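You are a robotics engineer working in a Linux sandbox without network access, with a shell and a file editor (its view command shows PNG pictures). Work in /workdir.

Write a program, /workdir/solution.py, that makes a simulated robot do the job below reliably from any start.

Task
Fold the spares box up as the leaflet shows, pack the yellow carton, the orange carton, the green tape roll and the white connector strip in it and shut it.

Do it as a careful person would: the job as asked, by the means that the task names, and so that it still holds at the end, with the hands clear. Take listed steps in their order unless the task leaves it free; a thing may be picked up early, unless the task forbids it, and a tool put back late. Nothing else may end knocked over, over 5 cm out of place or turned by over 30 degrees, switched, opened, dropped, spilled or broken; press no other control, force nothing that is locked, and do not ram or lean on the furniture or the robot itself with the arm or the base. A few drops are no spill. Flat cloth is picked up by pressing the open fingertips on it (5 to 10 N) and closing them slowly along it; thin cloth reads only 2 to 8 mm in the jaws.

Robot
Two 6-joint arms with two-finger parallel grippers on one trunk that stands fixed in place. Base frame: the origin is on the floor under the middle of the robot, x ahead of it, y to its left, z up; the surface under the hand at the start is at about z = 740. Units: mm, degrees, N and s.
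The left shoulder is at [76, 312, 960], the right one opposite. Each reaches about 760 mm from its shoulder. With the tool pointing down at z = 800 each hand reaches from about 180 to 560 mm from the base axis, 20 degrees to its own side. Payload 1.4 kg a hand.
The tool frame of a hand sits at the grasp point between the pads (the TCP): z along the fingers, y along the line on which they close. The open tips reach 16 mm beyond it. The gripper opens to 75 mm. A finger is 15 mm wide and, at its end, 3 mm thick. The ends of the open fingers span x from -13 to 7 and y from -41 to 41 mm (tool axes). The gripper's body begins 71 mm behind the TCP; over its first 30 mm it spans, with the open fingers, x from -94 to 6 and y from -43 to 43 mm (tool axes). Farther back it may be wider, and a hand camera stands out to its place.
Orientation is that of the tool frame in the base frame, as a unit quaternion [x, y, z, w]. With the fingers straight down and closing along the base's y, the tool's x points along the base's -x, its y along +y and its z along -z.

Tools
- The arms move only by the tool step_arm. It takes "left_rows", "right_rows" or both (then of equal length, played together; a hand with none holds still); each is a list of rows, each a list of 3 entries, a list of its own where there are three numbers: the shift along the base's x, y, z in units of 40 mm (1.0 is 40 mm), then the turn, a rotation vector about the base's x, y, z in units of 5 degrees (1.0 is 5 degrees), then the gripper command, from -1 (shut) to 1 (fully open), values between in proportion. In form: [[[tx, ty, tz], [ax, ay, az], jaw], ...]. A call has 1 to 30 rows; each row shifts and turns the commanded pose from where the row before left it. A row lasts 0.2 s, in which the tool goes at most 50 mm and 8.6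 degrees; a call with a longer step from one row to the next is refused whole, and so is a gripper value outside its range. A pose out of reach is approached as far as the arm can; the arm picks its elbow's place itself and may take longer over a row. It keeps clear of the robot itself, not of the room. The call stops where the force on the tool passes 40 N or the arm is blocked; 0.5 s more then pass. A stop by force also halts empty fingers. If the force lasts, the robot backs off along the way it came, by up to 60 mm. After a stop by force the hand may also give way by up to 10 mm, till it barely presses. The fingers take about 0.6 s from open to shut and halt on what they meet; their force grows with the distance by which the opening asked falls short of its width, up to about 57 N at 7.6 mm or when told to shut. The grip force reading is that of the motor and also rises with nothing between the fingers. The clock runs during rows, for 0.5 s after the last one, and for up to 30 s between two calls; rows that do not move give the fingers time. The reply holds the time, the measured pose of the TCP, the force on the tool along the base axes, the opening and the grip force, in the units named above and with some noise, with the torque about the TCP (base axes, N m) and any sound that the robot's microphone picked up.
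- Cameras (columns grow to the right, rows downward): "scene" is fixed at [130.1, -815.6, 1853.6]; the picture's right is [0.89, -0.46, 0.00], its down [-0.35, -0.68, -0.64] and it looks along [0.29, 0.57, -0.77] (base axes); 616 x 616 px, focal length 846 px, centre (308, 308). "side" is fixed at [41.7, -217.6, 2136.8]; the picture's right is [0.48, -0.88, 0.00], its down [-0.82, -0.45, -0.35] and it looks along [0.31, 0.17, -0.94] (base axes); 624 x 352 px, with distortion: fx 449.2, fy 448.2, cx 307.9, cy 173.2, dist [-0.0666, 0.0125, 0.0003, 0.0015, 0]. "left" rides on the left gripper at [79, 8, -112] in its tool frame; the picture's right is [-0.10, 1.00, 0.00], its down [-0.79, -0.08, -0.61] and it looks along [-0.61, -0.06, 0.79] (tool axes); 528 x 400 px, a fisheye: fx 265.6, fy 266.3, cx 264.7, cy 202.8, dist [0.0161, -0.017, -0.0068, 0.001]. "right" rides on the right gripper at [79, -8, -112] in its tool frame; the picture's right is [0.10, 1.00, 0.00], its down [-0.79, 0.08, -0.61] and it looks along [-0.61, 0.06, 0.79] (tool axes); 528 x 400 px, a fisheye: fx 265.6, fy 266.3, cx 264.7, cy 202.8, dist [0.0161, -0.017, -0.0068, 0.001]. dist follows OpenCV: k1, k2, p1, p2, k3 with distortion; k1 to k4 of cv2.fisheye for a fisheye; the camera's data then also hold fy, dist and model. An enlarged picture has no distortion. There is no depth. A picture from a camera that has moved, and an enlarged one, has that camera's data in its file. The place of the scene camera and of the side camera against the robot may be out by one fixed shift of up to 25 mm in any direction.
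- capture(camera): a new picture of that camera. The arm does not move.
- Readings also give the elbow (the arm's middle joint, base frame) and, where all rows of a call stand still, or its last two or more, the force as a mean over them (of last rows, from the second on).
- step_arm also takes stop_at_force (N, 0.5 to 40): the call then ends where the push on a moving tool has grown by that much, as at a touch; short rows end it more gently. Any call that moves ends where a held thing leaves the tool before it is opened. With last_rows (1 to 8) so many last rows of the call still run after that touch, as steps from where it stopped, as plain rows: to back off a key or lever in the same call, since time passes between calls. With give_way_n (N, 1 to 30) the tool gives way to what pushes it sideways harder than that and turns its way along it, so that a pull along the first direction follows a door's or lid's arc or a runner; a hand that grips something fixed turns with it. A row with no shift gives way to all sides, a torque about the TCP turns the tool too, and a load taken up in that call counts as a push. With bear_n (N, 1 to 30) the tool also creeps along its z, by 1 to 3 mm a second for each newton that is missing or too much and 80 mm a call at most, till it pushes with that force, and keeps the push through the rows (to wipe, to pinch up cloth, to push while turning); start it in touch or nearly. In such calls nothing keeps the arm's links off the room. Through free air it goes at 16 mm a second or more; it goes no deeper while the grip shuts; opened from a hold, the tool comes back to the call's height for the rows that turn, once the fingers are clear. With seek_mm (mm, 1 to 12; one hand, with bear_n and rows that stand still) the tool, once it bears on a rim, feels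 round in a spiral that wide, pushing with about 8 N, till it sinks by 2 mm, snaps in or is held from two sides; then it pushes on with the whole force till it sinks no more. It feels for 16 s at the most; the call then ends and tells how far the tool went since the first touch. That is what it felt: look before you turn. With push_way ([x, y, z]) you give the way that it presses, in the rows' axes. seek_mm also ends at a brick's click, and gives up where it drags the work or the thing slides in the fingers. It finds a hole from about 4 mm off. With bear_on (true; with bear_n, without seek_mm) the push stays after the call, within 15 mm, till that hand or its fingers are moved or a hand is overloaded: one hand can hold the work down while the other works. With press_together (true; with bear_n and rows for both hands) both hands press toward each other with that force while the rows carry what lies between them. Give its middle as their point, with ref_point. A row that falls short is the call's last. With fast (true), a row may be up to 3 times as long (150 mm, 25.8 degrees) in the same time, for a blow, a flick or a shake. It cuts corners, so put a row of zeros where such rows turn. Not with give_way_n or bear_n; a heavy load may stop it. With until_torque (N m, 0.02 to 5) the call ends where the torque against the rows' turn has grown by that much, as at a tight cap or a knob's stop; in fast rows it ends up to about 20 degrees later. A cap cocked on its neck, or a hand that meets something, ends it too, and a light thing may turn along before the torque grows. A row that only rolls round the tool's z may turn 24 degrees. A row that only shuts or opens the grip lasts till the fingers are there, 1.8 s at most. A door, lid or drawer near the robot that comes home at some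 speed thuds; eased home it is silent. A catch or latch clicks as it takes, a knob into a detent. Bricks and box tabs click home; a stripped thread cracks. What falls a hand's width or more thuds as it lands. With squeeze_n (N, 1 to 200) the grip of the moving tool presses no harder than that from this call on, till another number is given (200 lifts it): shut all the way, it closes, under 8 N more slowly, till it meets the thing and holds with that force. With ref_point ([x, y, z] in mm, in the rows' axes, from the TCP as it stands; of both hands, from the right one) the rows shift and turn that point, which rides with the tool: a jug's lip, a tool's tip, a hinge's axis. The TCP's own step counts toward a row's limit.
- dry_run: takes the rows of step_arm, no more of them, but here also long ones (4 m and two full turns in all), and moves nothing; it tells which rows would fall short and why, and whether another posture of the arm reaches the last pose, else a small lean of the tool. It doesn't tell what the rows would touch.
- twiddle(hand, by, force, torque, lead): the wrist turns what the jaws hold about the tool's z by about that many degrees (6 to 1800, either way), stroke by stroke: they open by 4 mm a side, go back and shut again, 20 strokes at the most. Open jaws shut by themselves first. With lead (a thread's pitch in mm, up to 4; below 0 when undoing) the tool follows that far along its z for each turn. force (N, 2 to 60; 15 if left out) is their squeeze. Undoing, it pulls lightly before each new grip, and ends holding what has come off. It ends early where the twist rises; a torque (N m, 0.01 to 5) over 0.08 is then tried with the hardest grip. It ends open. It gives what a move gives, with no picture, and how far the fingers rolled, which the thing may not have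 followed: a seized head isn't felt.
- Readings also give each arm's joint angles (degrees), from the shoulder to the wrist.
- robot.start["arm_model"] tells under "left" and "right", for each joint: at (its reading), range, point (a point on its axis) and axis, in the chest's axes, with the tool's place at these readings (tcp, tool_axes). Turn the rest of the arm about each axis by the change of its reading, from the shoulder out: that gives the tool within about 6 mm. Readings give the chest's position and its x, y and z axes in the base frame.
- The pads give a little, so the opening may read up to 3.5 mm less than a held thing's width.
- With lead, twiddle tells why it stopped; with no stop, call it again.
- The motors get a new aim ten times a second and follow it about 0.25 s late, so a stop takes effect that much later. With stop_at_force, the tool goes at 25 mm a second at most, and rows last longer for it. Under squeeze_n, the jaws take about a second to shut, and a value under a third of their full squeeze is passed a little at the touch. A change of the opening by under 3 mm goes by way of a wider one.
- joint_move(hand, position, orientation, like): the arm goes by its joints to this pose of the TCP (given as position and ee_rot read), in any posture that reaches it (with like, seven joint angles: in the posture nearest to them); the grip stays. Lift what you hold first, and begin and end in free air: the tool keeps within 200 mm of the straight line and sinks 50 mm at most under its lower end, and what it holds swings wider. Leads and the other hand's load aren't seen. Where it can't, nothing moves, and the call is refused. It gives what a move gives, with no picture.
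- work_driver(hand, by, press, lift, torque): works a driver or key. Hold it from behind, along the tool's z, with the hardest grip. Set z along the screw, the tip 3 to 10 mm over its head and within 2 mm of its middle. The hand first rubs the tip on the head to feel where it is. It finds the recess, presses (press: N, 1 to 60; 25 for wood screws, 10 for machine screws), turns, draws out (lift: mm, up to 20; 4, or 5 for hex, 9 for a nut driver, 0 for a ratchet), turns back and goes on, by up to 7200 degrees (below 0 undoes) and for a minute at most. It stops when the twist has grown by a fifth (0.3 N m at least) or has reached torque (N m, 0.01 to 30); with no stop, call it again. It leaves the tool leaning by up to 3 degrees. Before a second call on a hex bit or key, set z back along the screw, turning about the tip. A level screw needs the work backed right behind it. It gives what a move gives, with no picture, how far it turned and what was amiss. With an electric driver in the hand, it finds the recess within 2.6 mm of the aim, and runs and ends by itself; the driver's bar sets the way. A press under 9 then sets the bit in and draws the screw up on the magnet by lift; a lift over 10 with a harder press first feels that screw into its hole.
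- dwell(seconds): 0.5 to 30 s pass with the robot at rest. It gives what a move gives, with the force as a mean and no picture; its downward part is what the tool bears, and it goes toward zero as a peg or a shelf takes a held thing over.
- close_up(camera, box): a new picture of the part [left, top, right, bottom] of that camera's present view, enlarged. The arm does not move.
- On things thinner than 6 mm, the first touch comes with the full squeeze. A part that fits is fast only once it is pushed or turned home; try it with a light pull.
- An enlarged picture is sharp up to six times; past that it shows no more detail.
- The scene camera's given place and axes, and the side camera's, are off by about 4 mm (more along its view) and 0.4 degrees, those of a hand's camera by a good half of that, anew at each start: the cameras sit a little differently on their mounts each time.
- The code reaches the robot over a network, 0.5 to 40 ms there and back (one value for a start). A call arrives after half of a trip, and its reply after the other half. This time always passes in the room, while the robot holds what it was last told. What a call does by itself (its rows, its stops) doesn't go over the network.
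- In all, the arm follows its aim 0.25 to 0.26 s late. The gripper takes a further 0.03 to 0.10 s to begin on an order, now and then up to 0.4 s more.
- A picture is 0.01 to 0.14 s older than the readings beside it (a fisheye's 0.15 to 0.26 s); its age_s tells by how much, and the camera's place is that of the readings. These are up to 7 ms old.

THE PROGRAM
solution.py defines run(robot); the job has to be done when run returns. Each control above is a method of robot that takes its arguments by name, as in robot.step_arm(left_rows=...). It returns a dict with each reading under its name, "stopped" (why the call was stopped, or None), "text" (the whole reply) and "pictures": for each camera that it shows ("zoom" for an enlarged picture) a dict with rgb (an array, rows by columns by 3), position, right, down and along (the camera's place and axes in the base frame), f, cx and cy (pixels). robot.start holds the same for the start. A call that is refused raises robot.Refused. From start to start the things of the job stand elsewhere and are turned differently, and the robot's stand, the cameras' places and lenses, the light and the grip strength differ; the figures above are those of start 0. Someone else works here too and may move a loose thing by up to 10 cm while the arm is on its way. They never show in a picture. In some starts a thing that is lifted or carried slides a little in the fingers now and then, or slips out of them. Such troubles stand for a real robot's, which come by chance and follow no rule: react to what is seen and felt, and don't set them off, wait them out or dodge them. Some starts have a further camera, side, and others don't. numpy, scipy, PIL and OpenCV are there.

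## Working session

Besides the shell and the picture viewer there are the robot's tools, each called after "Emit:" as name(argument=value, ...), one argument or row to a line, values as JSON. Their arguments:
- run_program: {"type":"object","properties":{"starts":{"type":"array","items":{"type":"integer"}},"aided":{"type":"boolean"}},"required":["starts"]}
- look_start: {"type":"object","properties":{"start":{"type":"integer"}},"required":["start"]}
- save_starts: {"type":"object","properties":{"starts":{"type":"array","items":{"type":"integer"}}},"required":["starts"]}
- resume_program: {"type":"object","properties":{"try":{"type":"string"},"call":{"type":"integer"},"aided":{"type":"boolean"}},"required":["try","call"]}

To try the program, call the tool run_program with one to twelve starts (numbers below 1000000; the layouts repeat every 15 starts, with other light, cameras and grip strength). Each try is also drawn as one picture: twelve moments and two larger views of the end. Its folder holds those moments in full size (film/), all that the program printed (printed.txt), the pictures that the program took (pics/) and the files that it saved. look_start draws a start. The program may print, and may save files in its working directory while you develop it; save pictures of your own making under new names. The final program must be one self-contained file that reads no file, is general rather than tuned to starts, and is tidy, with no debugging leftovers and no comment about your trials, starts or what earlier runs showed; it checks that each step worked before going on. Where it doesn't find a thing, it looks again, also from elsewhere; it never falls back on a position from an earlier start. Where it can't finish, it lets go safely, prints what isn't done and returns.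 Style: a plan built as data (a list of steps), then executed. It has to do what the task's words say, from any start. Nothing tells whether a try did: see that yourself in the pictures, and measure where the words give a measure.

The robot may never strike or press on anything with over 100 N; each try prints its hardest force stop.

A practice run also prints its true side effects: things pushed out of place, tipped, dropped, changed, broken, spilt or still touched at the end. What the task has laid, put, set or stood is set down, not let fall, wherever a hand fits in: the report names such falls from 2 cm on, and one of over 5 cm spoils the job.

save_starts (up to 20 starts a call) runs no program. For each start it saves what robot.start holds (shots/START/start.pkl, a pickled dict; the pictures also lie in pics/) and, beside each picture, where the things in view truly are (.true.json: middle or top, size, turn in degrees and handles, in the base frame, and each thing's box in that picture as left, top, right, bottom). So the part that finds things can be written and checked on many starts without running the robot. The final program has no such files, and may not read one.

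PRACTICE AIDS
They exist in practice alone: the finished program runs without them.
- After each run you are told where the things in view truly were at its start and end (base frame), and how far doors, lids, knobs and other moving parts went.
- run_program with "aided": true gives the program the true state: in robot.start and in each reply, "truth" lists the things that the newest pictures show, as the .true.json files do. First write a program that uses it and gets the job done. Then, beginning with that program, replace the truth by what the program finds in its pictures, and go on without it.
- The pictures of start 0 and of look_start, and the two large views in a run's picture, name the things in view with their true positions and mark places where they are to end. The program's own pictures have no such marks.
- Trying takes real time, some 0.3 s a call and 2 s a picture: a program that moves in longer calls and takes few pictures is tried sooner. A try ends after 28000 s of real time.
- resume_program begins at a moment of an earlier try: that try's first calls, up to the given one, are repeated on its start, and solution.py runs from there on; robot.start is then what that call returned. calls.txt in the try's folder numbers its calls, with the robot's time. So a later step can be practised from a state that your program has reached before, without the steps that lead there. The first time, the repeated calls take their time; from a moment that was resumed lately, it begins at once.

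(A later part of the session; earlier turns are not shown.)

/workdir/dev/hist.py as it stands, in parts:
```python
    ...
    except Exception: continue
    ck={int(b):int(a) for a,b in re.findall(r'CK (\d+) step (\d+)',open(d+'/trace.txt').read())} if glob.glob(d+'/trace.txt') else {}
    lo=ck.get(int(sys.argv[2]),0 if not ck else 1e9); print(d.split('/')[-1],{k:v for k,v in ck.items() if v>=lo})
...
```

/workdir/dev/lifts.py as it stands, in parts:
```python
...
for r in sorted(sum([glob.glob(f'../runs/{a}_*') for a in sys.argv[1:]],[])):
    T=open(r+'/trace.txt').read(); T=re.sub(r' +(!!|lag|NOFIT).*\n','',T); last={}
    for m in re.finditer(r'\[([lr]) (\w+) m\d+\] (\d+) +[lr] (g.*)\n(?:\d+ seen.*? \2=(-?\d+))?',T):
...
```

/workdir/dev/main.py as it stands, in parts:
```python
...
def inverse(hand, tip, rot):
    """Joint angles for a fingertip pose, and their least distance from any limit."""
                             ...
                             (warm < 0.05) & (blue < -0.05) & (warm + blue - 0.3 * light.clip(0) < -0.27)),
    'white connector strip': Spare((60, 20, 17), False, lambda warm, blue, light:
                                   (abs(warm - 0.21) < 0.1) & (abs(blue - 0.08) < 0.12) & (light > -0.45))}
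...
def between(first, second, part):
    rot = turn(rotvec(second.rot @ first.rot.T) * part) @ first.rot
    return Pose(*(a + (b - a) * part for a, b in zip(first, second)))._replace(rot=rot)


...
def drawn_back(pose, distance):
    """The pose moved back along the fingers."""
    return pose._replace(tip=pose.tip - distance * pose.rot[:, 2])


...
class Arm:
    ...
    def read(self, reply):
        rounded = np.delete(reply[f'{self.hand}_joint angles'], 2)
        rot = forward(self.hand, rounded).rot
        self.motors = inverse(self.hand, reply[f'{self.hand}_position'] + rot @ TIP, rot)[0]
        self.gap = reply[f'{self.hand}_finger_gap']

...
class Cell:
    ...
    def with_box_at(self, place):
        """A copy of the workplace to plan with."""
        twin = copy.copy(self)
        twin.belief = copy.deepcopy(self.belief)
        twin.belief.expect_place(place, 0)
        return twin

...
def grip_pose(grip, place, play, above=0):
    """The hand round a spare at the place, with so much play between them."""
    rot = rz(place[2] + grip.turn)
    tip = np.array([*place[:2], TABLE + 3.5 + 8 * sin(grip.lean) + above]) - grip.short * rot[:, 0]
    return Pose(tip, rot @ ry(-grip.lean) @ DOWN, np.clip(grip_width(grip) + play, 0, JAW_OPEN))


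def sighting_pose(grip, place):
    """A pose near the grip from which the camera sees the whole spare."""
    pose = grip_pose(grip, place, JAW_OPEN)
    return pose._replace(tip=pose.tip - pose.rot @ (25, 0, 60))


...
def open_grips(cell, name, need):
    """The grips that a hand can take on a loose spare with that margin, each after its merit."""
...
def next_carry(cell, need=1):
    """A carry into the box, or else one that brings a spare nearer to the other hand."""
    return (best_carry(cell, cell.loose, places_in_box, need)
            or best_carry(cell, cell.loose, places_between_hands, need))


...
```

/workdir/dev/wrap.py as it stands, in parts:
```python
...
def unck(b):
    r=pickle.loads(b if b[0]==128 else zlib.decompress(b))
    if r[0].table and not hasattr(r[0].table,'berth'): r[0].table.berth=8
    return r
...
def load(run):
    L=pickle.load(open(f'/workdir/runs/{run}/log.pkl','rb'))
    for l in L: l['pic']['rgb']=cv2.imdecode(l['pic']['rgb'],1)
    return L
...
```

```bash
cd /workdir/dev && export OMP_NUM_THREADS=1 OPENBLAS_NUM_THREADS=1; tail -40 ../runs/143_start1009/calls.txt | awk '{printf "%s:%s ",$1,substr($4,1,3)}'; echo; ls -d ../runs/1[2-4]*_start{229,244,259}; python3 - <<'EOF'
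from wrap import *
r='../runs/138_start259'; T=open(r+'/trace.txt').read(); st={int(s):int(n) for n,s in re.findall(r'CK (\d+) step (\d+)',T)}
c,tr=unck(pickle.load(open(r+'/ck.pkl','rb'))[st[8]])
print(c.belief.place,c.loose); print(T[T.index('step 8'):T.index('step 9')])
n='white connector strip'
c=c.with_box_at(np.array([470,40,-173.])); c.loose={n:np.array([628,52,62.])}
for m,g in sorted(open_grips(c,n,1),key=lambda x:-x[0]):
    p=c.loose[n]; a,b,d=sighting_pose(g,p),drawn_back(grip_pose(g,p,20),26),grip_pose(g,p,20)
    path=[between(a,b,t) for t in (0,.25,.5,.75)]+[b,d,drawn_back(d,40)]
    print(round(m),g[:1]+g[2:],[round(inverse(g.hand,x.tip,x.rot)[1]) for x in path],a.tip,inverse(g.hand,a.tip,a.rot)[0])
print(next_carry(c))
EOF
```

```text
715:ste 716:ste 717:cap 718:ste 719:ste 720:ste 721:ste 722:ste 723:ste 724:cap 725:ste 726:ste 727:ste 728:ste 729:ste 730:ste 731:ste 732:cap 733:ste 734:ste 735:ste 736:ste 737:ste 738:ste 739:ste 740:cap 741:ste 742:ste 743:ste 744:ste 745:ste 746:ste 747:ste 748:cap 749:ste 750:ste 751:ste 752:ste 753:ste 754:ste 
../runs/128_start229
../runs/137_start244
../runs/138_start259
[429.4  62.8 190. ] {'white connector strip': array([613.5,  64. ,  61.6]), 'yellow carton': array([473.5, 229.2,  39.7]), 'orange carton': array([348.2, 353.6,  90.4]), 'green tape roll': array([595. , 191.9,  42.1])}
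step 8
[l pick orang t0 l12 s0] 567 True gap 29.1 0,0,0 / 365,358,-91 z814 t0 -> box -29,-33,180 575 453,98,371 / 468,93,-169 z752 t0 
[l pick yello t0 l24 s0] 586 True gap 33.3 0,0,0 / 486,218,38 z806 t2 -> box -41,42,90 593 474,25,280 / 487,20,-82 z752 t0 
   NOFIT 595 [ 24.  212.6]
[l pick green t300 l24 s0] 604 True gap 47.8 0,0,0 / 612,175,12 z811 t1 -> box 22,-25,240 612 404,81,430 / 415,75,47 z752 t0 
[l pick white t270 l24 s0] 618 False gap 74.6 658,39,63 / 623,52,62 z748 t0    NOFIT 630 [26.5 34.5]
[drag white] 632 True 567,94,63 / 581,85,63 z748 t0
[l pick white t270 l24 s0] 641 True gap 58.9 0,0,0 / 580,86,62 z811 t1 -> box 28,45,180 649 407,11,371 / 421,4,10 z751 t0 
CK 651 
None
```

View /workdir/runs/143_start1009/film.png

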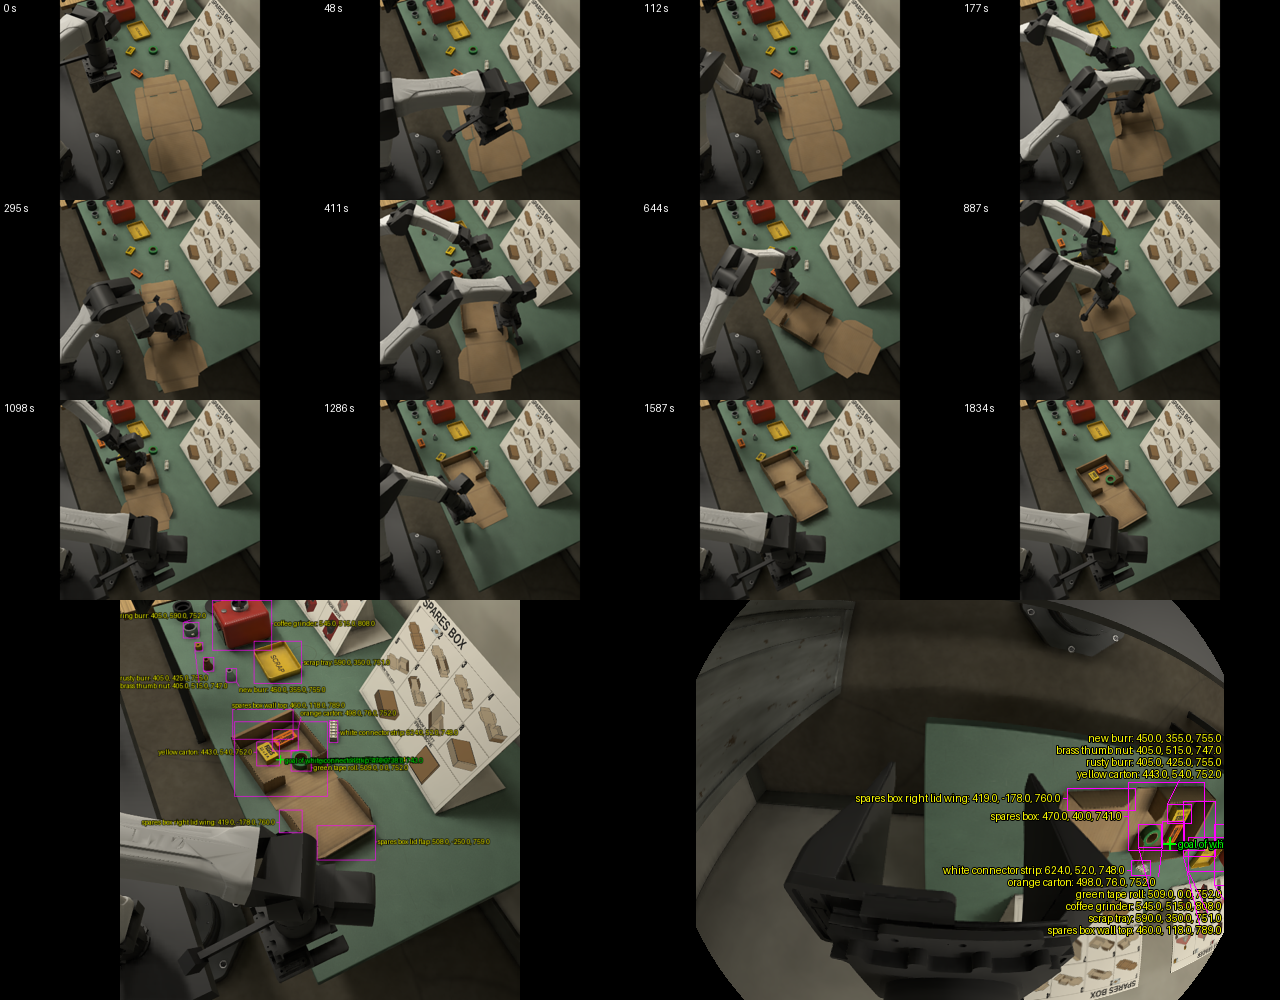

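```bash
cd /workdir/src && wc -l * && cat 75_pack*
```

```text
    81 10_base.py
   100 20_arm.py
   123 30_blank.py
   361 40_vision.py
   132 45_table.py
   257 50_motion.py
   415 60_cell.py
   410 70_folds.py
   288 75_pack.py
    88 80_steps.py
  2255 total


# ---------------------------------------------------------------- carrying the spares

# The hand's turn against the spare, its lean about the line of the jaws, and how far short of the
# spare's middle it grips.
Grip = namedtuple('Grip', 'hand name turn lean short')
SQUEEZE = {'squeeze_n': 25}


def grip_width(grip):
    return SPARES[grip.name].size[grip.turn % 180 != 90]


def grip_pose(grip, place, play, above=0):
    """The hand round a spare at the place, with so much play between them."""
    rot = rz(place[2] + grip.turn)
    tip = np.array([*place[:2], TABLE + 3.5 + 8 * sin(grip.lean) + above]) - grip.short * rot[:, 0]
    return Pose(tip, rot @ ry(-grip.lean) @ DOWN, np.clip(grip_width(grip) + play, 0, JAW_OPEN))


def sighting_pose(grip, place):
    """A pose near the grip from which the camera sees the whole spare."""
    pose = grip_pose(grip, place, JAW_OPEN)
    return pose._replace(tip=pose.tip - pose.rot @ (25, 0, 60))


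def grip_margin(cell, grip, poses, frames, need):
    """Least margin of the gripping arm in the poses, or None if it comes too near anything."""
    sweep = cell.sweep(grip.hand, poses, frames, [grip.name], need)
    others = {name: place for name, place in cell.spares().items() if name != grip.name}
    if sweep and cell.room_round(sweep[1], others) > 1 and cell.clear_of_other(grip.hand, sweep[1]):
        return sweep[0]
    return None


def open_grips(cell, name, need):
    """The grips that a hand can take on a loose spare with that margin, each after its merit."""
    place, frames, round_ = cell.loose[name], cell.belief.frames(), SPARES[name].round
    for hand, angle, lean, short in itertools.product(SIDE, range(0, 360, 30 if round_ else 90),
                                                      (0, 12, 24, 34, 41, 46), (0, 16)):
        grip = Grip(hand, name, angle, lean, short)
        if cell.letdowns[grip] < 3 and (not short or lean > 40 and angle % 180 == 0 and not round_):
            entry = sighting_pose(grip, place)
            margin = grip_margin(cell, grip, [grip_pose(grip, place, 20), entry], frames, need)
            if margin and cell.can_leave(hand, entry):
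                hidden, _ = cast_rays(frames, entry.tip + entry.rot @ EYE, spare_rim(name, place) + 5 * UP, -1)
                ease = np.interp(margin, (1, 6, 15), (-20, 6, 15)) - 80 * hidden.mean()
                yield ease - (lean + grip_width(grip) + short) / 4 - 8 * cell.letdowns[grip], grip


def leeway(belief, name, place):
    """How far a spare at that place in the box is from the back wall and from where wings and flap go in."""
    u, v, _ = spare_rim(name, place).T
    left, right = (75 - SIZE[wing] * sin(max(belief.angle(wing) - 90, 0)) for wing in WINGS)
    return np.min([u + left, right - u, v + 63, 82 - v])


def places_in_box(cell, name):
    """Free places for a spare, each after its merit. The spares have most room if they lie like a pinwheel."""
    others = [spare_balls(other, place) for other, place in cell.packed.items() if other != name]
    edges = (-66, -58, -45, 0, 45, 58, 66)
    for *corner, angle in itertools.product(edges, edges, range(0, 360, 30)):
        u, v = corner - np.sign(corner) * spare_rim(name, (0, 0, angle)).max(0)[:2]
        place = np.array([u, v + 10, angle])
        free = leeway(cell.belief, name, place)
        room = min([14] + [clearance(spare_balls(name, place), balls) for balls in others])
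        if min(free, room) > 4:
            lengthwise = SPARES[name].round or abs(cos(angle) if u * v > 0 else sin(angle))
            yield (abs(u) + abs(v)) / 2 + 15 * lengthwise + 2 * room + 3 * min(free, 14), place


def places_on_table(cell, name, worth, gain):
    """Free places on the table that are worth so much more than the spare's, each after its merit."""
    others = {other: place for other, place in cell.loose.items() if other != name}
    least = worth(*cell.loose[name]) + gain
    for x, y in itertools.product(range(280, 631, 35), range(-210, 421, 35)):
        ball = np.array([[x, y, TABLE + 5, 35]])
        room = min(cell.room_round(ball, others), panel_clearance(cell.belief.frames(), ball).min(),
                   cell.table.margin(ball) - 20, 45)
        for angle in range(0, 360, 30) if room > 15 else ():
            if worth(x, y, angle) > least:
                yield room / 2 + worth(x, y, angle) / 3, np.array([x, y, angle])


def places_between_hands(cell, name):
    """Places nearer to the farther hand, best with the spare pointing at the hand beside the box."""
    def handiness(x, y, angle):
        pointing = SPARES[name].round or abs(cos(angle - bearing(cell.nearer_hand(), (x, y))))
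        return 70 * pointing - math.hypot(x - 60, abs(y) + 300)

    return places_on_table(cell, name, handiness, 25)


def remoteness(x, y, _angle):
    """How far a place is from where the two hands work best together."""
    return math.hypot(x - 380, max(y - 50, 0))


def places_aside(cell, name):
    return places_on_table(cell, name, remoteness, 40)


def best_carry(cell, names, places_for, need=1):
    """The best grip and goal for one of these loose spares, or None."""
    into_box = places_for is places_in_box
    box, frames, options = cell.belief.place * into_box, cell.belief.frames(), []
    for name in names:
        goals = list(places_for(cell, name))
        options += [(merit + worth, grip, goal) for merit, grip in open_grips(cell, name, need)
                    for worth, goal in goals if grip.lean < 40 or places_for is places_between_hands]
    for _, grip, goal in sorted(options, key=lambda option: -option[0]):
        poses = (placed(grip_pose(grip, goal, 14, above - TABLE), box) for above in (CARD, 70))
        if grip_margin(cell, grip, poses, frames, need + 5):
            return grip, goal, into_box
    return None


def next_carry(cell, need=1):
    """A carry into the box, or else one that brings a spare nearer to the other hand."""
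    return (best_carry(cell, cell.loose, places_in_box, need)
            or best_carry(cell, cell.loose, places_between_hands, need))


def holds(arm, grip):
    """Whether the jaws are as wide as the spare, which may also lie on its side."""
    return any(abs(arm.gap - width) < 6 for width in SPARES[grip.name].size if width <= grip_width(grip))


def pick_up(cell, grip):
    """Take a spare. False if it lies elsewhere by now or does not come into the grip."""
    arm, place = cell.arms[grip.hand], cell.loose[grip.name]
    cell.arms[OTHER[grip.hand]].park()
    arm.travel(sighting_pose(grip, place))
    view, entry = cell.picture(grip.hand), arm.goal
    cell.belief.aim(view)
    cell.note_spares([view])
    if not cell.note_spare(grip.name, [view], 1):
        cell.forget_spare(grip.name)
        return False
    shift = cell.loose[grip.name] - place
    shift[2] = 0 if SPARES[grip.name].round else wrap(2 * shift[2]) / 2
    if length(shift) > 20:
        return False
    place = place + shift
    arm.work(drawn_back(grip_pose(grip, place, 20), 26))
    arm.settle()
    arm.work(grip_pose(grip, place, 20), speed=40)
    arm.work(*[grip_pose(grip, place, -JAW_OPEN)] * 5, **SQUEEZE)
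    cell.handled.add(grip.name)
    cell.forget_spare(grip.name)
    taken = holds(arm, grip)
    pose = arm.goal if taken else grip_pose(grip, place, 20)
    arm.move(pose, drawn_back(pose, 40), entry._replace(gap=pose.gap), speed=60)
    return taken and holds(arm, grip)


def pose_at(cell, grip, goal, into_box, play, above):
    return placed(grip_pose(grip, goal, play, above + CARD * into_box - TABLE), cell.belief.place * into_box)


def lower_hand(cell, grip, goal, into_box, play):
    """Bring the hand down to a place in the box or on the table."""
    arm, at = cell.arms[grip.hand], functools.partial(pose_at, cell, grip, goal, into_box, play)
    arm.travel(at(67))
    if into_box:
        cell.belief.expect_place(cell.belief.place, 8)
        if not cell.belief.update(cell.picture(grip.hand)):
            raise Failed('the box is not under the hand')
    arm.work(at(26), speed=60)
    arm.settle()
    arm.work(at(-2), speed=30)


def release(cell, grip, goal, into_box):
    cell.arms[grip.hand].work(*(pose_at(cell, grip, goal, into_box, 14, above) for above in (-1, -1, -1, 67)), speed=60)


def set_down(cell, grip, goal, into_box):
    """Carry the held spare to its goal. False if it is lost on the way."""
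    lower_hand(cell, grip, goal, into_box, -JAW_OPEN)
    arrived = holds(cell.arms[grip.hand], grip)
    release(cell, grip, goal, into_box)
    return arrived


def set_right(cell, grip, goal):
    """Grip a packed spare again where it was let go, and move it by as much as it lies off its goal."""
    better = goal + np.clip(goal - cell.packed[grip.name], -20, 20) * (1, 1, 0)
    lower_hand(cell, grip, goal, True, 14)
    cell.forget_spare(grip.name)
    cell.arms[grip.hand].work(*(pose_at(cell, grip, place, True, -JAW_OPEN, above) for place, above in
                                [(goal, 0)] * 6 + [(goal, 6), (better, 6), (better, -2)]), speed=30, **SQUEEZE)
    release(cell, grip, better, True)
    find_missing(cell, views_round(cell, grip.hand, cell.belief.place))


def views_round(cell, hand, place):
    """Pictures of a place from three sides."""
    point = np.array([*place[:2], TABLE])
    for roll in (0, 80, -80):
        rot = rz(bearing(hand, point) + roll) @ DOWN
        if cell.arms[hand].visit(Pose(point - 45 * rot[:, 0], rot, JAW_OPEN), cell.safe_height()):
            yield cell.picture(hand)


def find_missing(cell, views):
    """Take pictures for as long as a spare is not accounted for."""
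    while cell.missing() and (view := next(views, None)):
        cell.belief.update(view)
        cell.note_spares([view])


def search_table(cell):
    find_missing(cell, (view for hand in SIDE for view in cell.overview(hand)))
    cell.account_for_spares()


def carry(cell, grip, goal, into_box):
    """Try to take a spare to its goal, and see where it lies after that."""
    place, arrived = cell.loose[grip.name], False
    cell.letdowns[grip] += 1
    if pick_up(cell, grip):
        try:
            arrived = set_down(cell, grip, goal, into_box)
        except Failed:
            if holds(cell.arms[grip.hand], grip):
                set_down(cell, grip, place, False)
                raise
        cell.letdowns[grip] -= arrived
        place = cell.belief.place if into_box else goal
    find_missing(cell, views_round(cell, grip.hand, place))
    if arrived and grip.name in cell.packed and leeway(cell.belief, grip.name, cell.packed[grip.name]) < 0:
        set_right(cell, grip, goal)
    if arrived and grip.name in cell.missing():
        (cell.packed if into_box else cell.loose)[grip.name] = goal
    search_table(cell)


def drags(cell, hand, name):
    """Poses in which shut fingers hook over a spare before and after drawing it toward their arm."""
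    place, frames = cell.loose[name], cell.belief.frames()
    others = {other: spot for other, spot in cell.loose.items() if other != name}
    axes, top = rz(bearing(hand, place)), np.array([*place[:2], TABLE + SPARES[name].size[2]])
    far = ((spare_rim(name, place) - top) @ axes[:, 0]).max()
    for distance, aside in itertools.product((100, 70, 40), (0, 15, -15, 35, -35)):
        step = -distance * (axes @ rz(aside))[:, 0]
        swept = np.vstack([spare_balls(name, place + step * part) for part in (0.3, 0.65, 1)])
        if min(cell.room_round(swept, others), panel_clearance(frames, swept).min() - 15) > 0:
            for beyond, lean, roll, yaw in itertools.product(range(20, 0, -2), (20, 45, 52, 58, 63, 67, 70),
                                                             (90, -90), (0, 0.05, 0.1, 0.14)):
                tip = top + axes @ (far + beyond, 0, -min(beyond * cos(lean) / sin(lean), 10))
                first = Pose(tip, axes @ ry(-lean) @ rx(yaw * roll) @ rz(roll) @ DOWN, 0)
                yield first, first._replace(tip=tip + step)


def draw_nearer(cell, name):
    """Slide a spare that no hand can grip with a fingertip. False if that does not move it."""
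    place, frames = cell.loose[name], cell.belief.frames()
    grip = Grip('left' if place[1] > 0 else 'right', name, 0, 0, 0)
    ends = next((ends for ends in drags(cell, grip.hand, name) if grip_margin(cell, grip, ends, frames, 1)), None)
    if not ends or any(open_grips(cell, name, 1)):
        return False

    def at(part, above, press=0):
        pose = between(*ends, part)
        return pose._replace(tip=pose.tip + above * UP, force=-press * UP)

    arm = cell.arms[grip.hand]
    cell.arms[OTHER[grip.hand]].park()
    arm.travel(at(0.5, 60))
    arm.work(at(0, 45), at(0, 20), speed=50)
    arm.settle()
    cell.forget_spare(name)
    for poses in ([at(0, -2)], [at(0, -2, 2)] * 3, [at(1, -2, 2)], [at(1, 0), at(1, 60)]):
        arm.work(*poses, speed=30)
    find_missing(cell, views_round(cell, grip.hand, ends[1].tip))
    search_table(cell)
    return length((cell.spares()[name] - place)[:2]) > 3


def put_aside(cell):
    """Make room for the box by moving the spare that is most in the way."""
    cell.park()
    for name in sorted(cell.loose, key=lambda name: remoteness(*cell.loose[name])):
        if move := best_carry(cell, [name], places_aside):
            return carry(cell, *move)
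    raise Failed('there is no place for the box from which the step can be done')
```

```bash
cd /workdir/src && cat 80_steps* 50_motion*
```

```text
# ---------------------------------------------------------------- the steps

def fold(cell, names, least, ways_for):
    """Work on the panels until each is seen to stay at its least angle or more."""
    for done in itertools.count():
        due = [name for name, angle in zip(names, np.resize(least, len(names))) if cell.belief.bend(name) < angle]
        if not due:
            return
        if done == 5 * len(names):
            raise Failed(f'the {due[0]} does not stay folded')
        while not cell.perform([way for name in due for way in ways_for(cell.belief, name)]):
            put_aside(cell)


def recheck(cell, names, least, ways_for):
    """Measure panels anew that later work may have brushed, and fold them again if need be."""
    for name in names:
        cell.in_work = (name,)
        cell.reassess()
    fold(cell, names, least, ways_for)


def pack(cell):
    """Set the spares down in the box, first bringing nearer those that no hand can take there."""
    cell.park()
    search_table(cell)
    for _ in range(5 * len(SPARES)):
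        if not cell.loose:
            return
        if move := next_carry(cell):
            carry(cell, *move)
        elif not (any(draw_nearer(cell, name) for name in list(cell.loose)) or
                  any(cell.slide_box(lambda place: next_carry(cell.with_box_at(place), need), 0) for need in (7, 1))):
            cell.table.berth = max(cell.table.berth - 4, -2)
            raise Failed(f'no hand can take the {next(iter(cell.loose))}')
    raise Failed('the spares do not stay in the hand')


def recover(cell):
    """Let go of everything and take both hands away."""
    for hand in sorted(SIDE, key=lambda hand: hand == cell.holder):
        with contextlib.suppress(Failed):
            cell.arms[hand].withdraw()
    cell.holder = None


Step = namedtuple('Step', 'task action arguments', defaults=((),))
PLAN = [
    Step('find the blank and the spares', Cell.survey),
    Step('fold both sides up', fold, (SIDES, 79, functools.partial(raise_ways, fold=150))),
    Step('turn the four ears in', fold, (EARS, (68, 68, 82, 82), ear_ways)),
    Step('lift the edge of the inner wall', fold, (['inner wall'], 17, functools.partial(raise_ways, fold=48))),
    Step('raise the front wall', fold, (['front wall'], 35, front_wall_ways)),
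    Step('bend the wall top over', fold, (['inner wall'], 42, wall_top_ways)),
    Step('roll the inner wall in until its tabs hold', fold, (['front wall'], 84, inner_wall_ways)),
    Step('fold the lid wings up', fold, (WINGS, 89, wing_ways)),
    Step('fold the lid flap up', fold, (['lid flap'], 52, functools.partial(raise_ways, fold=105))),
    Step('see that both wings still stand upright', recheck, (WINGS, 86, wing_ways)),
    Step('pack the four spares', pack),
    Step('raise the back wall and the lid', fold, (['lid'], 18, back_wall_ways)),
    Step('shut the lid with its wings and its flap inside', fold, (['lid'], 177, lid_ways)),
    Step('take the hands away', Cell.park),
]


def attempt(cell, step, tries=5):
    """Do a step, starting anew after a mishap. Gives what went wrong if it stays undone."""
    for again in range(tries):
        try:
            if again and cell.table:
                cell.reassess()
            return step.action(cell, *step.arguments)
        except (Failed, cell.robot.Refused, np.linalg.LinAlgError, cv2.error) as mishap:
            reason = str(mishap)
            recover(cell)
    return reason


def run(robot):
    cell = Cell(robot)
    for number, step in enumerate(PLAN):
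        reason = attempt(cell, step)
        if reason:
            print(f'Stopped because {reason}. Not done:', '; '.join(left.task for left in PLAN[number:]))
            return
    print('The box is folded, packed and shut.')
# ---------------------------------------------------------------- moving the arms

# A true fingertip pose with the jaws' gap, the force to press with, and the point at which
# that force acts, from the middle of the fingertips in the tool's axes.
Pose = namedtuple('Pose', 'tip rot gap force lever', defaults=(np.zeros(3), np.zeros(3)))
Row = namedtuple('Row', 'entries aim change gap number')
AIM_LOW, AIM_HIGH = JOINT_LOW + (0.5, 0.5, 16, 0.5, 0.5, 0.5), JOINT_HIGH - 0.5
LEAST_JAW_STEP = 3.05
FULL = {'squeeze_n': 200}


def between(first, second, part):
    rot = turn(rotvec(second.rot @ first.rot.T) * part) @ first.rot
    return Pose(*(a + (b - a) * part for a, b in zip(first, second)))._replace(rot=rot)


def placed(pose, place):
    """A pose of the box frame in the base frame."""
    rot = rz(place[2])
    return Pose(rot @ pose.tip + (place[0], place[1], TABLE), rot @ pose.rot, pose.gap,
                rot @ pose.force, pose.lever)


def drawn_back(pose, distance):
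    """The pose moved back along the fingers."""
    return pose._replace(tip=pose.tip - distance * pose.rot[:, 2])


def pose_balls(hand, pose):
    return arm_balls(hand, inverse(hand, pose.tip, pose.rot)[0], pose.gap)


def bearing(hand, point):
    """Direction in which a point lies from the arm's first joint."""
    return atan(point[1] - 300 * SIDE[hand], point[0] - 60)


def raised(hand, pose, height):
    """The pose at least so high over the table, leaning out as far as the arm needs."""
    tip = np.array([*pose.tip[:2], max(pose.tip[2], TABLE + height)])
    axis = rz(bearing(hand, tip))[:, 1]
    for lean in sorted(range(-60, 41, 4), key=abs):
        rot = turn(axis * lean) @ pose.rot
        q, margin = inverse(hand, tip, rot)
        if margin > 5 and shelf_clearance(arm_balls(hand, q, pose.gap)) > 8:
            return Pose(tip, rot, pose.gap)
    raise Failed(f'the {hand} hand cannot rise over {tip.round()}')


class Arm:
    """Drives one soft arm along true poses, making up for its errors and its friction."""

    def __init__(self, cell, hand, reply):
        self.cell, self.hand = cell, hand
        self.way = np.zeros(6)
        self.read(reply)
        self.restart(self.gap)

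    def read(self, reply):
        rounded = np.delete(reply[f'{self.hand}_joint angles'], 2)
        rot = forward(self.hand, rounded).rot
        self.motors = inverse(self.hand, reply[f'{self.hand}_position'] + rot @ TIP, rot)[0]
        self.gap = reply[f'{self.hand}_finger_gap']

    def restart(self, gap):
        """After a stop the robot aims at the pose that it has got to."""
        self.aim, self.last_turn = self.motors.copy(), self.motors.copy()
        self.trim, self.asked_gap = np.zeros(6), gap
        self.goal = self.pose()._replace(gap=gap)

    def resume(self):
        """A stop of the other hand ends this hand's push too, so take it up again."""
        goal = self.goal
        self.restart(self.asked_gap)
        if goal.force.any():
            self.move(goal)

    def joints(self):
        chain = forward(self.hand, self.motors)
        return self.motors + self.cell.belief.joint_error(self.hand, chain, self.way)

    def pose(self):
        return Pose(*forward(self.hand, self.joints())[:2], self.gap)

    def balls(self):
        return arm_balls(self.hand, self.joints(), self.gap)

    def _aim_for(self, pose):
        """Motor aim that brings the hand to the pose, coming from the pose before."""
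        q, margin = inverse(self.hand, pose.tip, pose.rot)
        if margin < -1:
            raise Failed(f'{pose.tip.round()} is out of the {self.hand} hand\'s reach')
        chain, error = forward(self.hand, q), self.cell.belief.joint_error
        step = q - error(self.hand, chain, 0) - self.last_turn
        step[abs(step) < 0.12] = 0
        self.trim *= np.exp(-abs(step) / 3) * (step * self.way >= 0)
        self.way = np.where(step != 0, np.sign(step), self.way)
        self.last_turn += step
        load = joint_torques(chain, pose.tip + pose.rot @ pose.lever, pose.force)
        return (q - error(self.hand, chain, self.way) + self.way * JOINT_FRICTION + self.trim
                + load / JOINT_STIFFNESS)

    def _rows(self, aims, first=0):
        """Rows that lead through (motor aim, gap) pairs from the first on, each with where it leaves the arm."""
        before, asked = self.aim, self.asked_gap
        for number, (aim, gap) in enumerate(aims[first:] + aims[first:][-1:], first):
            aim = np.clip(aim, AIM_LOW, AIM_HIGH)
            if abs(gap - asked) > LEAST_JAW_STEP or gap in (0, JAW_OPEN):
                asked = gap
            start, end = forward(self.hand, before), forward(self.hand, aim)
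            count = 1 + int(max(length(end.tip - start.tip) / 44,
                                length(rotvec(end.rot @ start.rot.T)) / 8))
            for q in np.linspace(before, aim, count + 1)[1:]:
                end = forward(self.hand, q)
                shift = end.tip - start.tip - (end.rot - start.rot) @ TIP
                entries = [(shift / 40).tolist(), (rotvec(end.rot @ start.rot.T) / 5).tolist(),
                           float(np.clip(2 * asked / JAW_OPEN - 1, -1, 1))]
                yield Row(entries, q, (aim - before) / count, asked, min(number, len(aims) - 1))
                start = end
            before = aim

    def _play(self, aims, options):
        """Send (motor aim, gap) pairs to the robot. Gives how many were done before any stop."""
        rows = list(self._rows(aims))
        while rows:
            sent = [row.entries for row in rows[:30]]
            reply = self.cell.call('step_arm', **{f'{self.hand}_rows': sent}, **options)
            short = re.search(r'as the arm can: row (\d+).*short by ([\d.]+) mm and ([\d.]+)', reply['text'])
            cut = re.search(r'row (\d+)', reply['stopped'] or '') or short
            count = min(int(cut[1]), len(sent)) if cut else len(sent)
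            (shift, spin, _), self.aim, change, self.asked_gap, done = rows[count - 1]
            rows = rows[count:]
            if reply['stopped']:
                self.restart(self.asked_gap)
                self.cell.arms[OTHER[self.hand]].resume()
                return done
            if short:
                missed, asked = float(short[2]) + 3 * float(short[3]), 40 * length(shift) + 15 * length(spin)
                self.aim = self.aim - change * missed / max(missed, asked, 1)
                rows = list(self._rows(aims, done + 1))
        return len(aims)

    def _steps(self, poses, speed, spin):
        """The way from the present goal through the poses, one pose for each row."""
        steps = []
        for start, pose in zip((self.goal, *poses), poses):
            seconds = max(length(pose.tip - start.tip) / speed,
                          length(rotvec(pose.rot @ start.rot.T)) / spin,
                          length(pose.force - start.force) / 25)
            count = max(1, math.ceil(seconds / 0.2 - 1e-6))
            steps += [between(start, pose, i / count) for i in range(1, count)] + [pose]
        return steps

    def move(self, *poses, speed=120, spin=30, jolts=0, **options):
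        """Go through the poses on straight lines, going on after so many stops at most.

        The robot takes a wrist that bends far within one call for a blocked arm, so the load
        is raised over several calls. Gives False if the robot stopped short of the last pose.
        """
        while poses and jolts >= 0:
            poses = self._steps(poses, speed, spin)
            bends = [np.cross(pose.force, pose.rot[:, 2]) for pose in (self.goal, *poses)]
            count = next((i for i in range(1, len(poses)) if length(bends[i + 1] - bends[0]) > 5),
                         len(poses))
            aims = [(self._aim_for(pose), pose.gap) for pose in poses[:count]]
            self.goal = poses[count - 1]
            done = self._play(aims, options)
            jolts -= done < count
            poses = poses[done:]
        return not poses

    def work(self, *poses, **options):
        """Move in touch with something, where a short jolt may stop the robot."""
        if not self.move(*poses, jolts=5, **options):
            raise Failed(f'the {self.hand} hand met too much force')

    def shortfall(self):
        """The force that would bring the point that presses onto its goal."""
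        chain = forward(self.hand, self.joints())
        point, goal = (p.tip + p.rot @ self.goal.lever for p in (chain, self.goal))
        levers = np.cross(chain.axes, point - chain.points)
        return np.linalg.solve(levers.T / JOINT_STIFFNESS @ levers * RAD / 1000, goal - point)

    def drive(self, *poses, most, **options):
        """Go through the poses one by one, adding the force that it takes to keep to them."""
        added = self.goal.force - poses[0].force
        for pose in poses:
            self.work(pose._replace(force=pose.force + added), **options)
            added = added + 0.7 * self.shortfall()
            added *= min(1, most / (length(added) + 1e-9))

    def settle(self, tolerance=1.2):
        """Creep onto the goal in free air."""
        for _ in range(3):
            if length(self.pose().tip - self.goal.tip) < tolerance:
                return
            miss = inverse(self.hand, self.goal.tip, self.goal.rot)[0] - self.joints()
            miss[abs(miss) < (0.08, 0.08, 0.1, 0.15, 0.2, 0.5)] = 0
            aim, way = self.aim, self.way
            self._aim_for(self.goal)
            self.way = np.where(miss != 0, np.sign(miss), way)
            self.trim = np.zeros(6)
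            plain = self._aim_for(self.goal)
            self.trim = np.where(self.way == way, aim + miss - plain, -0.15 * self.way * JOINT_FRICTION)
            self._play([(plain + self.trim, self.goal.gap)] * 2, {})

    def route(self, pose, height):
        """Poses that lead over everything on the table to the given one."""
        ends = [raised(self.hand, end, height) for end in (self.goal, pose)]
        root = np.array([60, 300 * SIDE[self.hand], TABLE + height + 150])
        need = min(5, *(self.cell.room_for(self.hand, end) - 3 for end in ends))
        for detour in ([], [end._replace(tip=0.7 * end.tip + 0.3 * root) for end in ends], [self.rest_pose()]):
            with contextlib.suppress(Failed):
                stops = [raised(self.hand, stop, height) for stop in (ends[0], *detour, ends[1])]
                joints = [inverse(self.hand, stop.tip, stop.rot)[0] for stop in stops]
                path = [raised(self.hand, Pose(*forward(self.hand, q)[:2], pose.gap), height)
                        for first, second in zip(joints, joints[1:])
                        for q in np.linspace(first, second, 2 + int(abs(second - first).max() / 6))[1:]]
                if all(self.cell.room_for(self.hand, step) >= need for step in path):
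                    return [ends[0], *path, pose]
        raise Failed(f'no clear way for the {self.hand} hand')

    def travel(self, pose, height=0):
        path = self.route(pose, max(height, self.cell.safe_height()))
        if not self.move(*path, speed=200, spin=38):
            raise Failed(f'the {self.hand} hand was stopped on its way')
        true_aim = self.motors + self.way * JOINT_FRICTION
        if abs(true_aim - self.aim).max() > 2:
            self.aim = true_aim
            self.move(pose)

    def visit(self, pose, height, on_the_way=0):
        """Go to a pose at that height to look from there. False if there is no room or no way."""
        try:
            pose = raised(self.hand, pose, height)
            self.route(pose, max(on_the_way, self.cell.safe_height()))
        except Failed:
            return False
        if roomy := self.cell.room_for(self.hand, pose) > 5:
            self.travel(pose, on_the_way)
        return roomy

    def rest_pose(self):
        return Pose(np.array([265.0, 430 * SIDE[self.hand], 955]), DOWN, self.goal.gap)

    def park(self):
        if length(self.goal.tip - self.rest_pose().tip) > 5:
            self.travel(self.rest_pose())

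    def withdraw(self):
        """End any push, open the jaws a little and back away."""
        loose = self.pose()._replace(gap=min(self.gap + 20, JAW_OPEN))
        with contextlib.suppress(Failed):
            self.move(loose, loose, drawn_back(loose, 50), speed=60, jolts=3, **FULL)
        self.park()
```

```bash
cd /workdir; ls runs | tail -14; d=$(ls -d runs/143*1009*); ls $d; cat $d/printed.txt; tail -80 $d/calls.txt | cut -c1-220
```

```text
142_start273
142_start277
143_start1000
143_start1001
143_start1002
143_start1003
143_start1004
143_start1005
143_start1006
143_start1007
143_start1008
143_start1009
143_start1010
143_start1011
calls.txt
film
film.png
pics
printed.txt
solution.py
Stopped because [629.  47. 792.] is out of the left hand's reach. Not done: pack the four spares; raise the back wall and the lid; shut the lid with its wings and its flap inside; take the hands away
675 1633.3 s step_arm
676 1635.8 s step_arm
677 1638.2 s step_arm
678 1643.1 s step_arm
679 1644.0 s step_arm
680 1644.0 s capture
681 1645.7 s step_arm
682 1646.8 s step_arm
683 1647.9 s step_arm
684 1649.0 s step_arm
685 1650.8 s step_arm
686 1653.5 s step_arm
687 1656.4 s step_arm
688 1657.3 s step_arm
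689 1657.3 s capture
690 1661.2 s step_arm
691 1661.3 s capture
692 1665.0 s step_arm
693 1665.0 s capture
694 1666.2 s step_arm
695 1667.3 s step_arm
696 1668.5 s step_arm
697 1669.6 s step_arm
698 1671.1 s step_arm
699 1673.6 s step_arm
700 1676.0 s step_arm
701 1680.3 s step_arm
702 1680.3 s capture
703 1681.9 s step_arm
704 1683.1 s step_arm
705 1684.2 s step_arm
706 1685.3 s step_arm
707 1687.2 s step_arm
708 1690.0 s step_arm
709 1692.1 s step_arm
710 1692.1 s capture
711 1696.1 s step_arm
712 1696.1 s capture
713 1698.0 s step_arm
714 1702.3 s step_arm
715 1704.2 s step_arm
716 1706.6 s step_arm
717 1706.6 s capture
718 1713.2 s step_arm
719 1715.3 s step_arm
720 1720.5 s step_arm
721 1722.6 s step_arm
722 1724.3 s step_arm
723 1729.5 s step_arm
724 1729.5 s capture
725 1734.9 s step_arm
726 1740.6 s step_arm
727 1742.7 s step_arm
728 1747.8 s step_arm
729 1750.0 s step_arm
730 1751.7 s step_arm
731 1756.9 s step_arm
732 1756.9 s capture
733 1762.3 s step_arm
734 1768.1 s step_arm
735 1770.2 s step_arm
736 1775.3 s step_arm
737 1777.5 s step_arm
738 1779.2 s step_arm
739 1784.3 s step_arm
740 1784.4 s capture
741 1789.8 s step_arm
742 1795.4 s step_arm
743 1797.6 s step_arm
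744 1802.7 s step_arm
745 1804.8 s step_arm
746 1806.6 s step_arm
747 1811.7 s step_arm
748 1811.7 s capture
749 1817.0 s step_arm
750 1822.4 s step_arm
751 1824.5 s step_arm
752 1829.7 s step_arm
753 1831.8 s step_arm
754 1833.5 s step_arm
```

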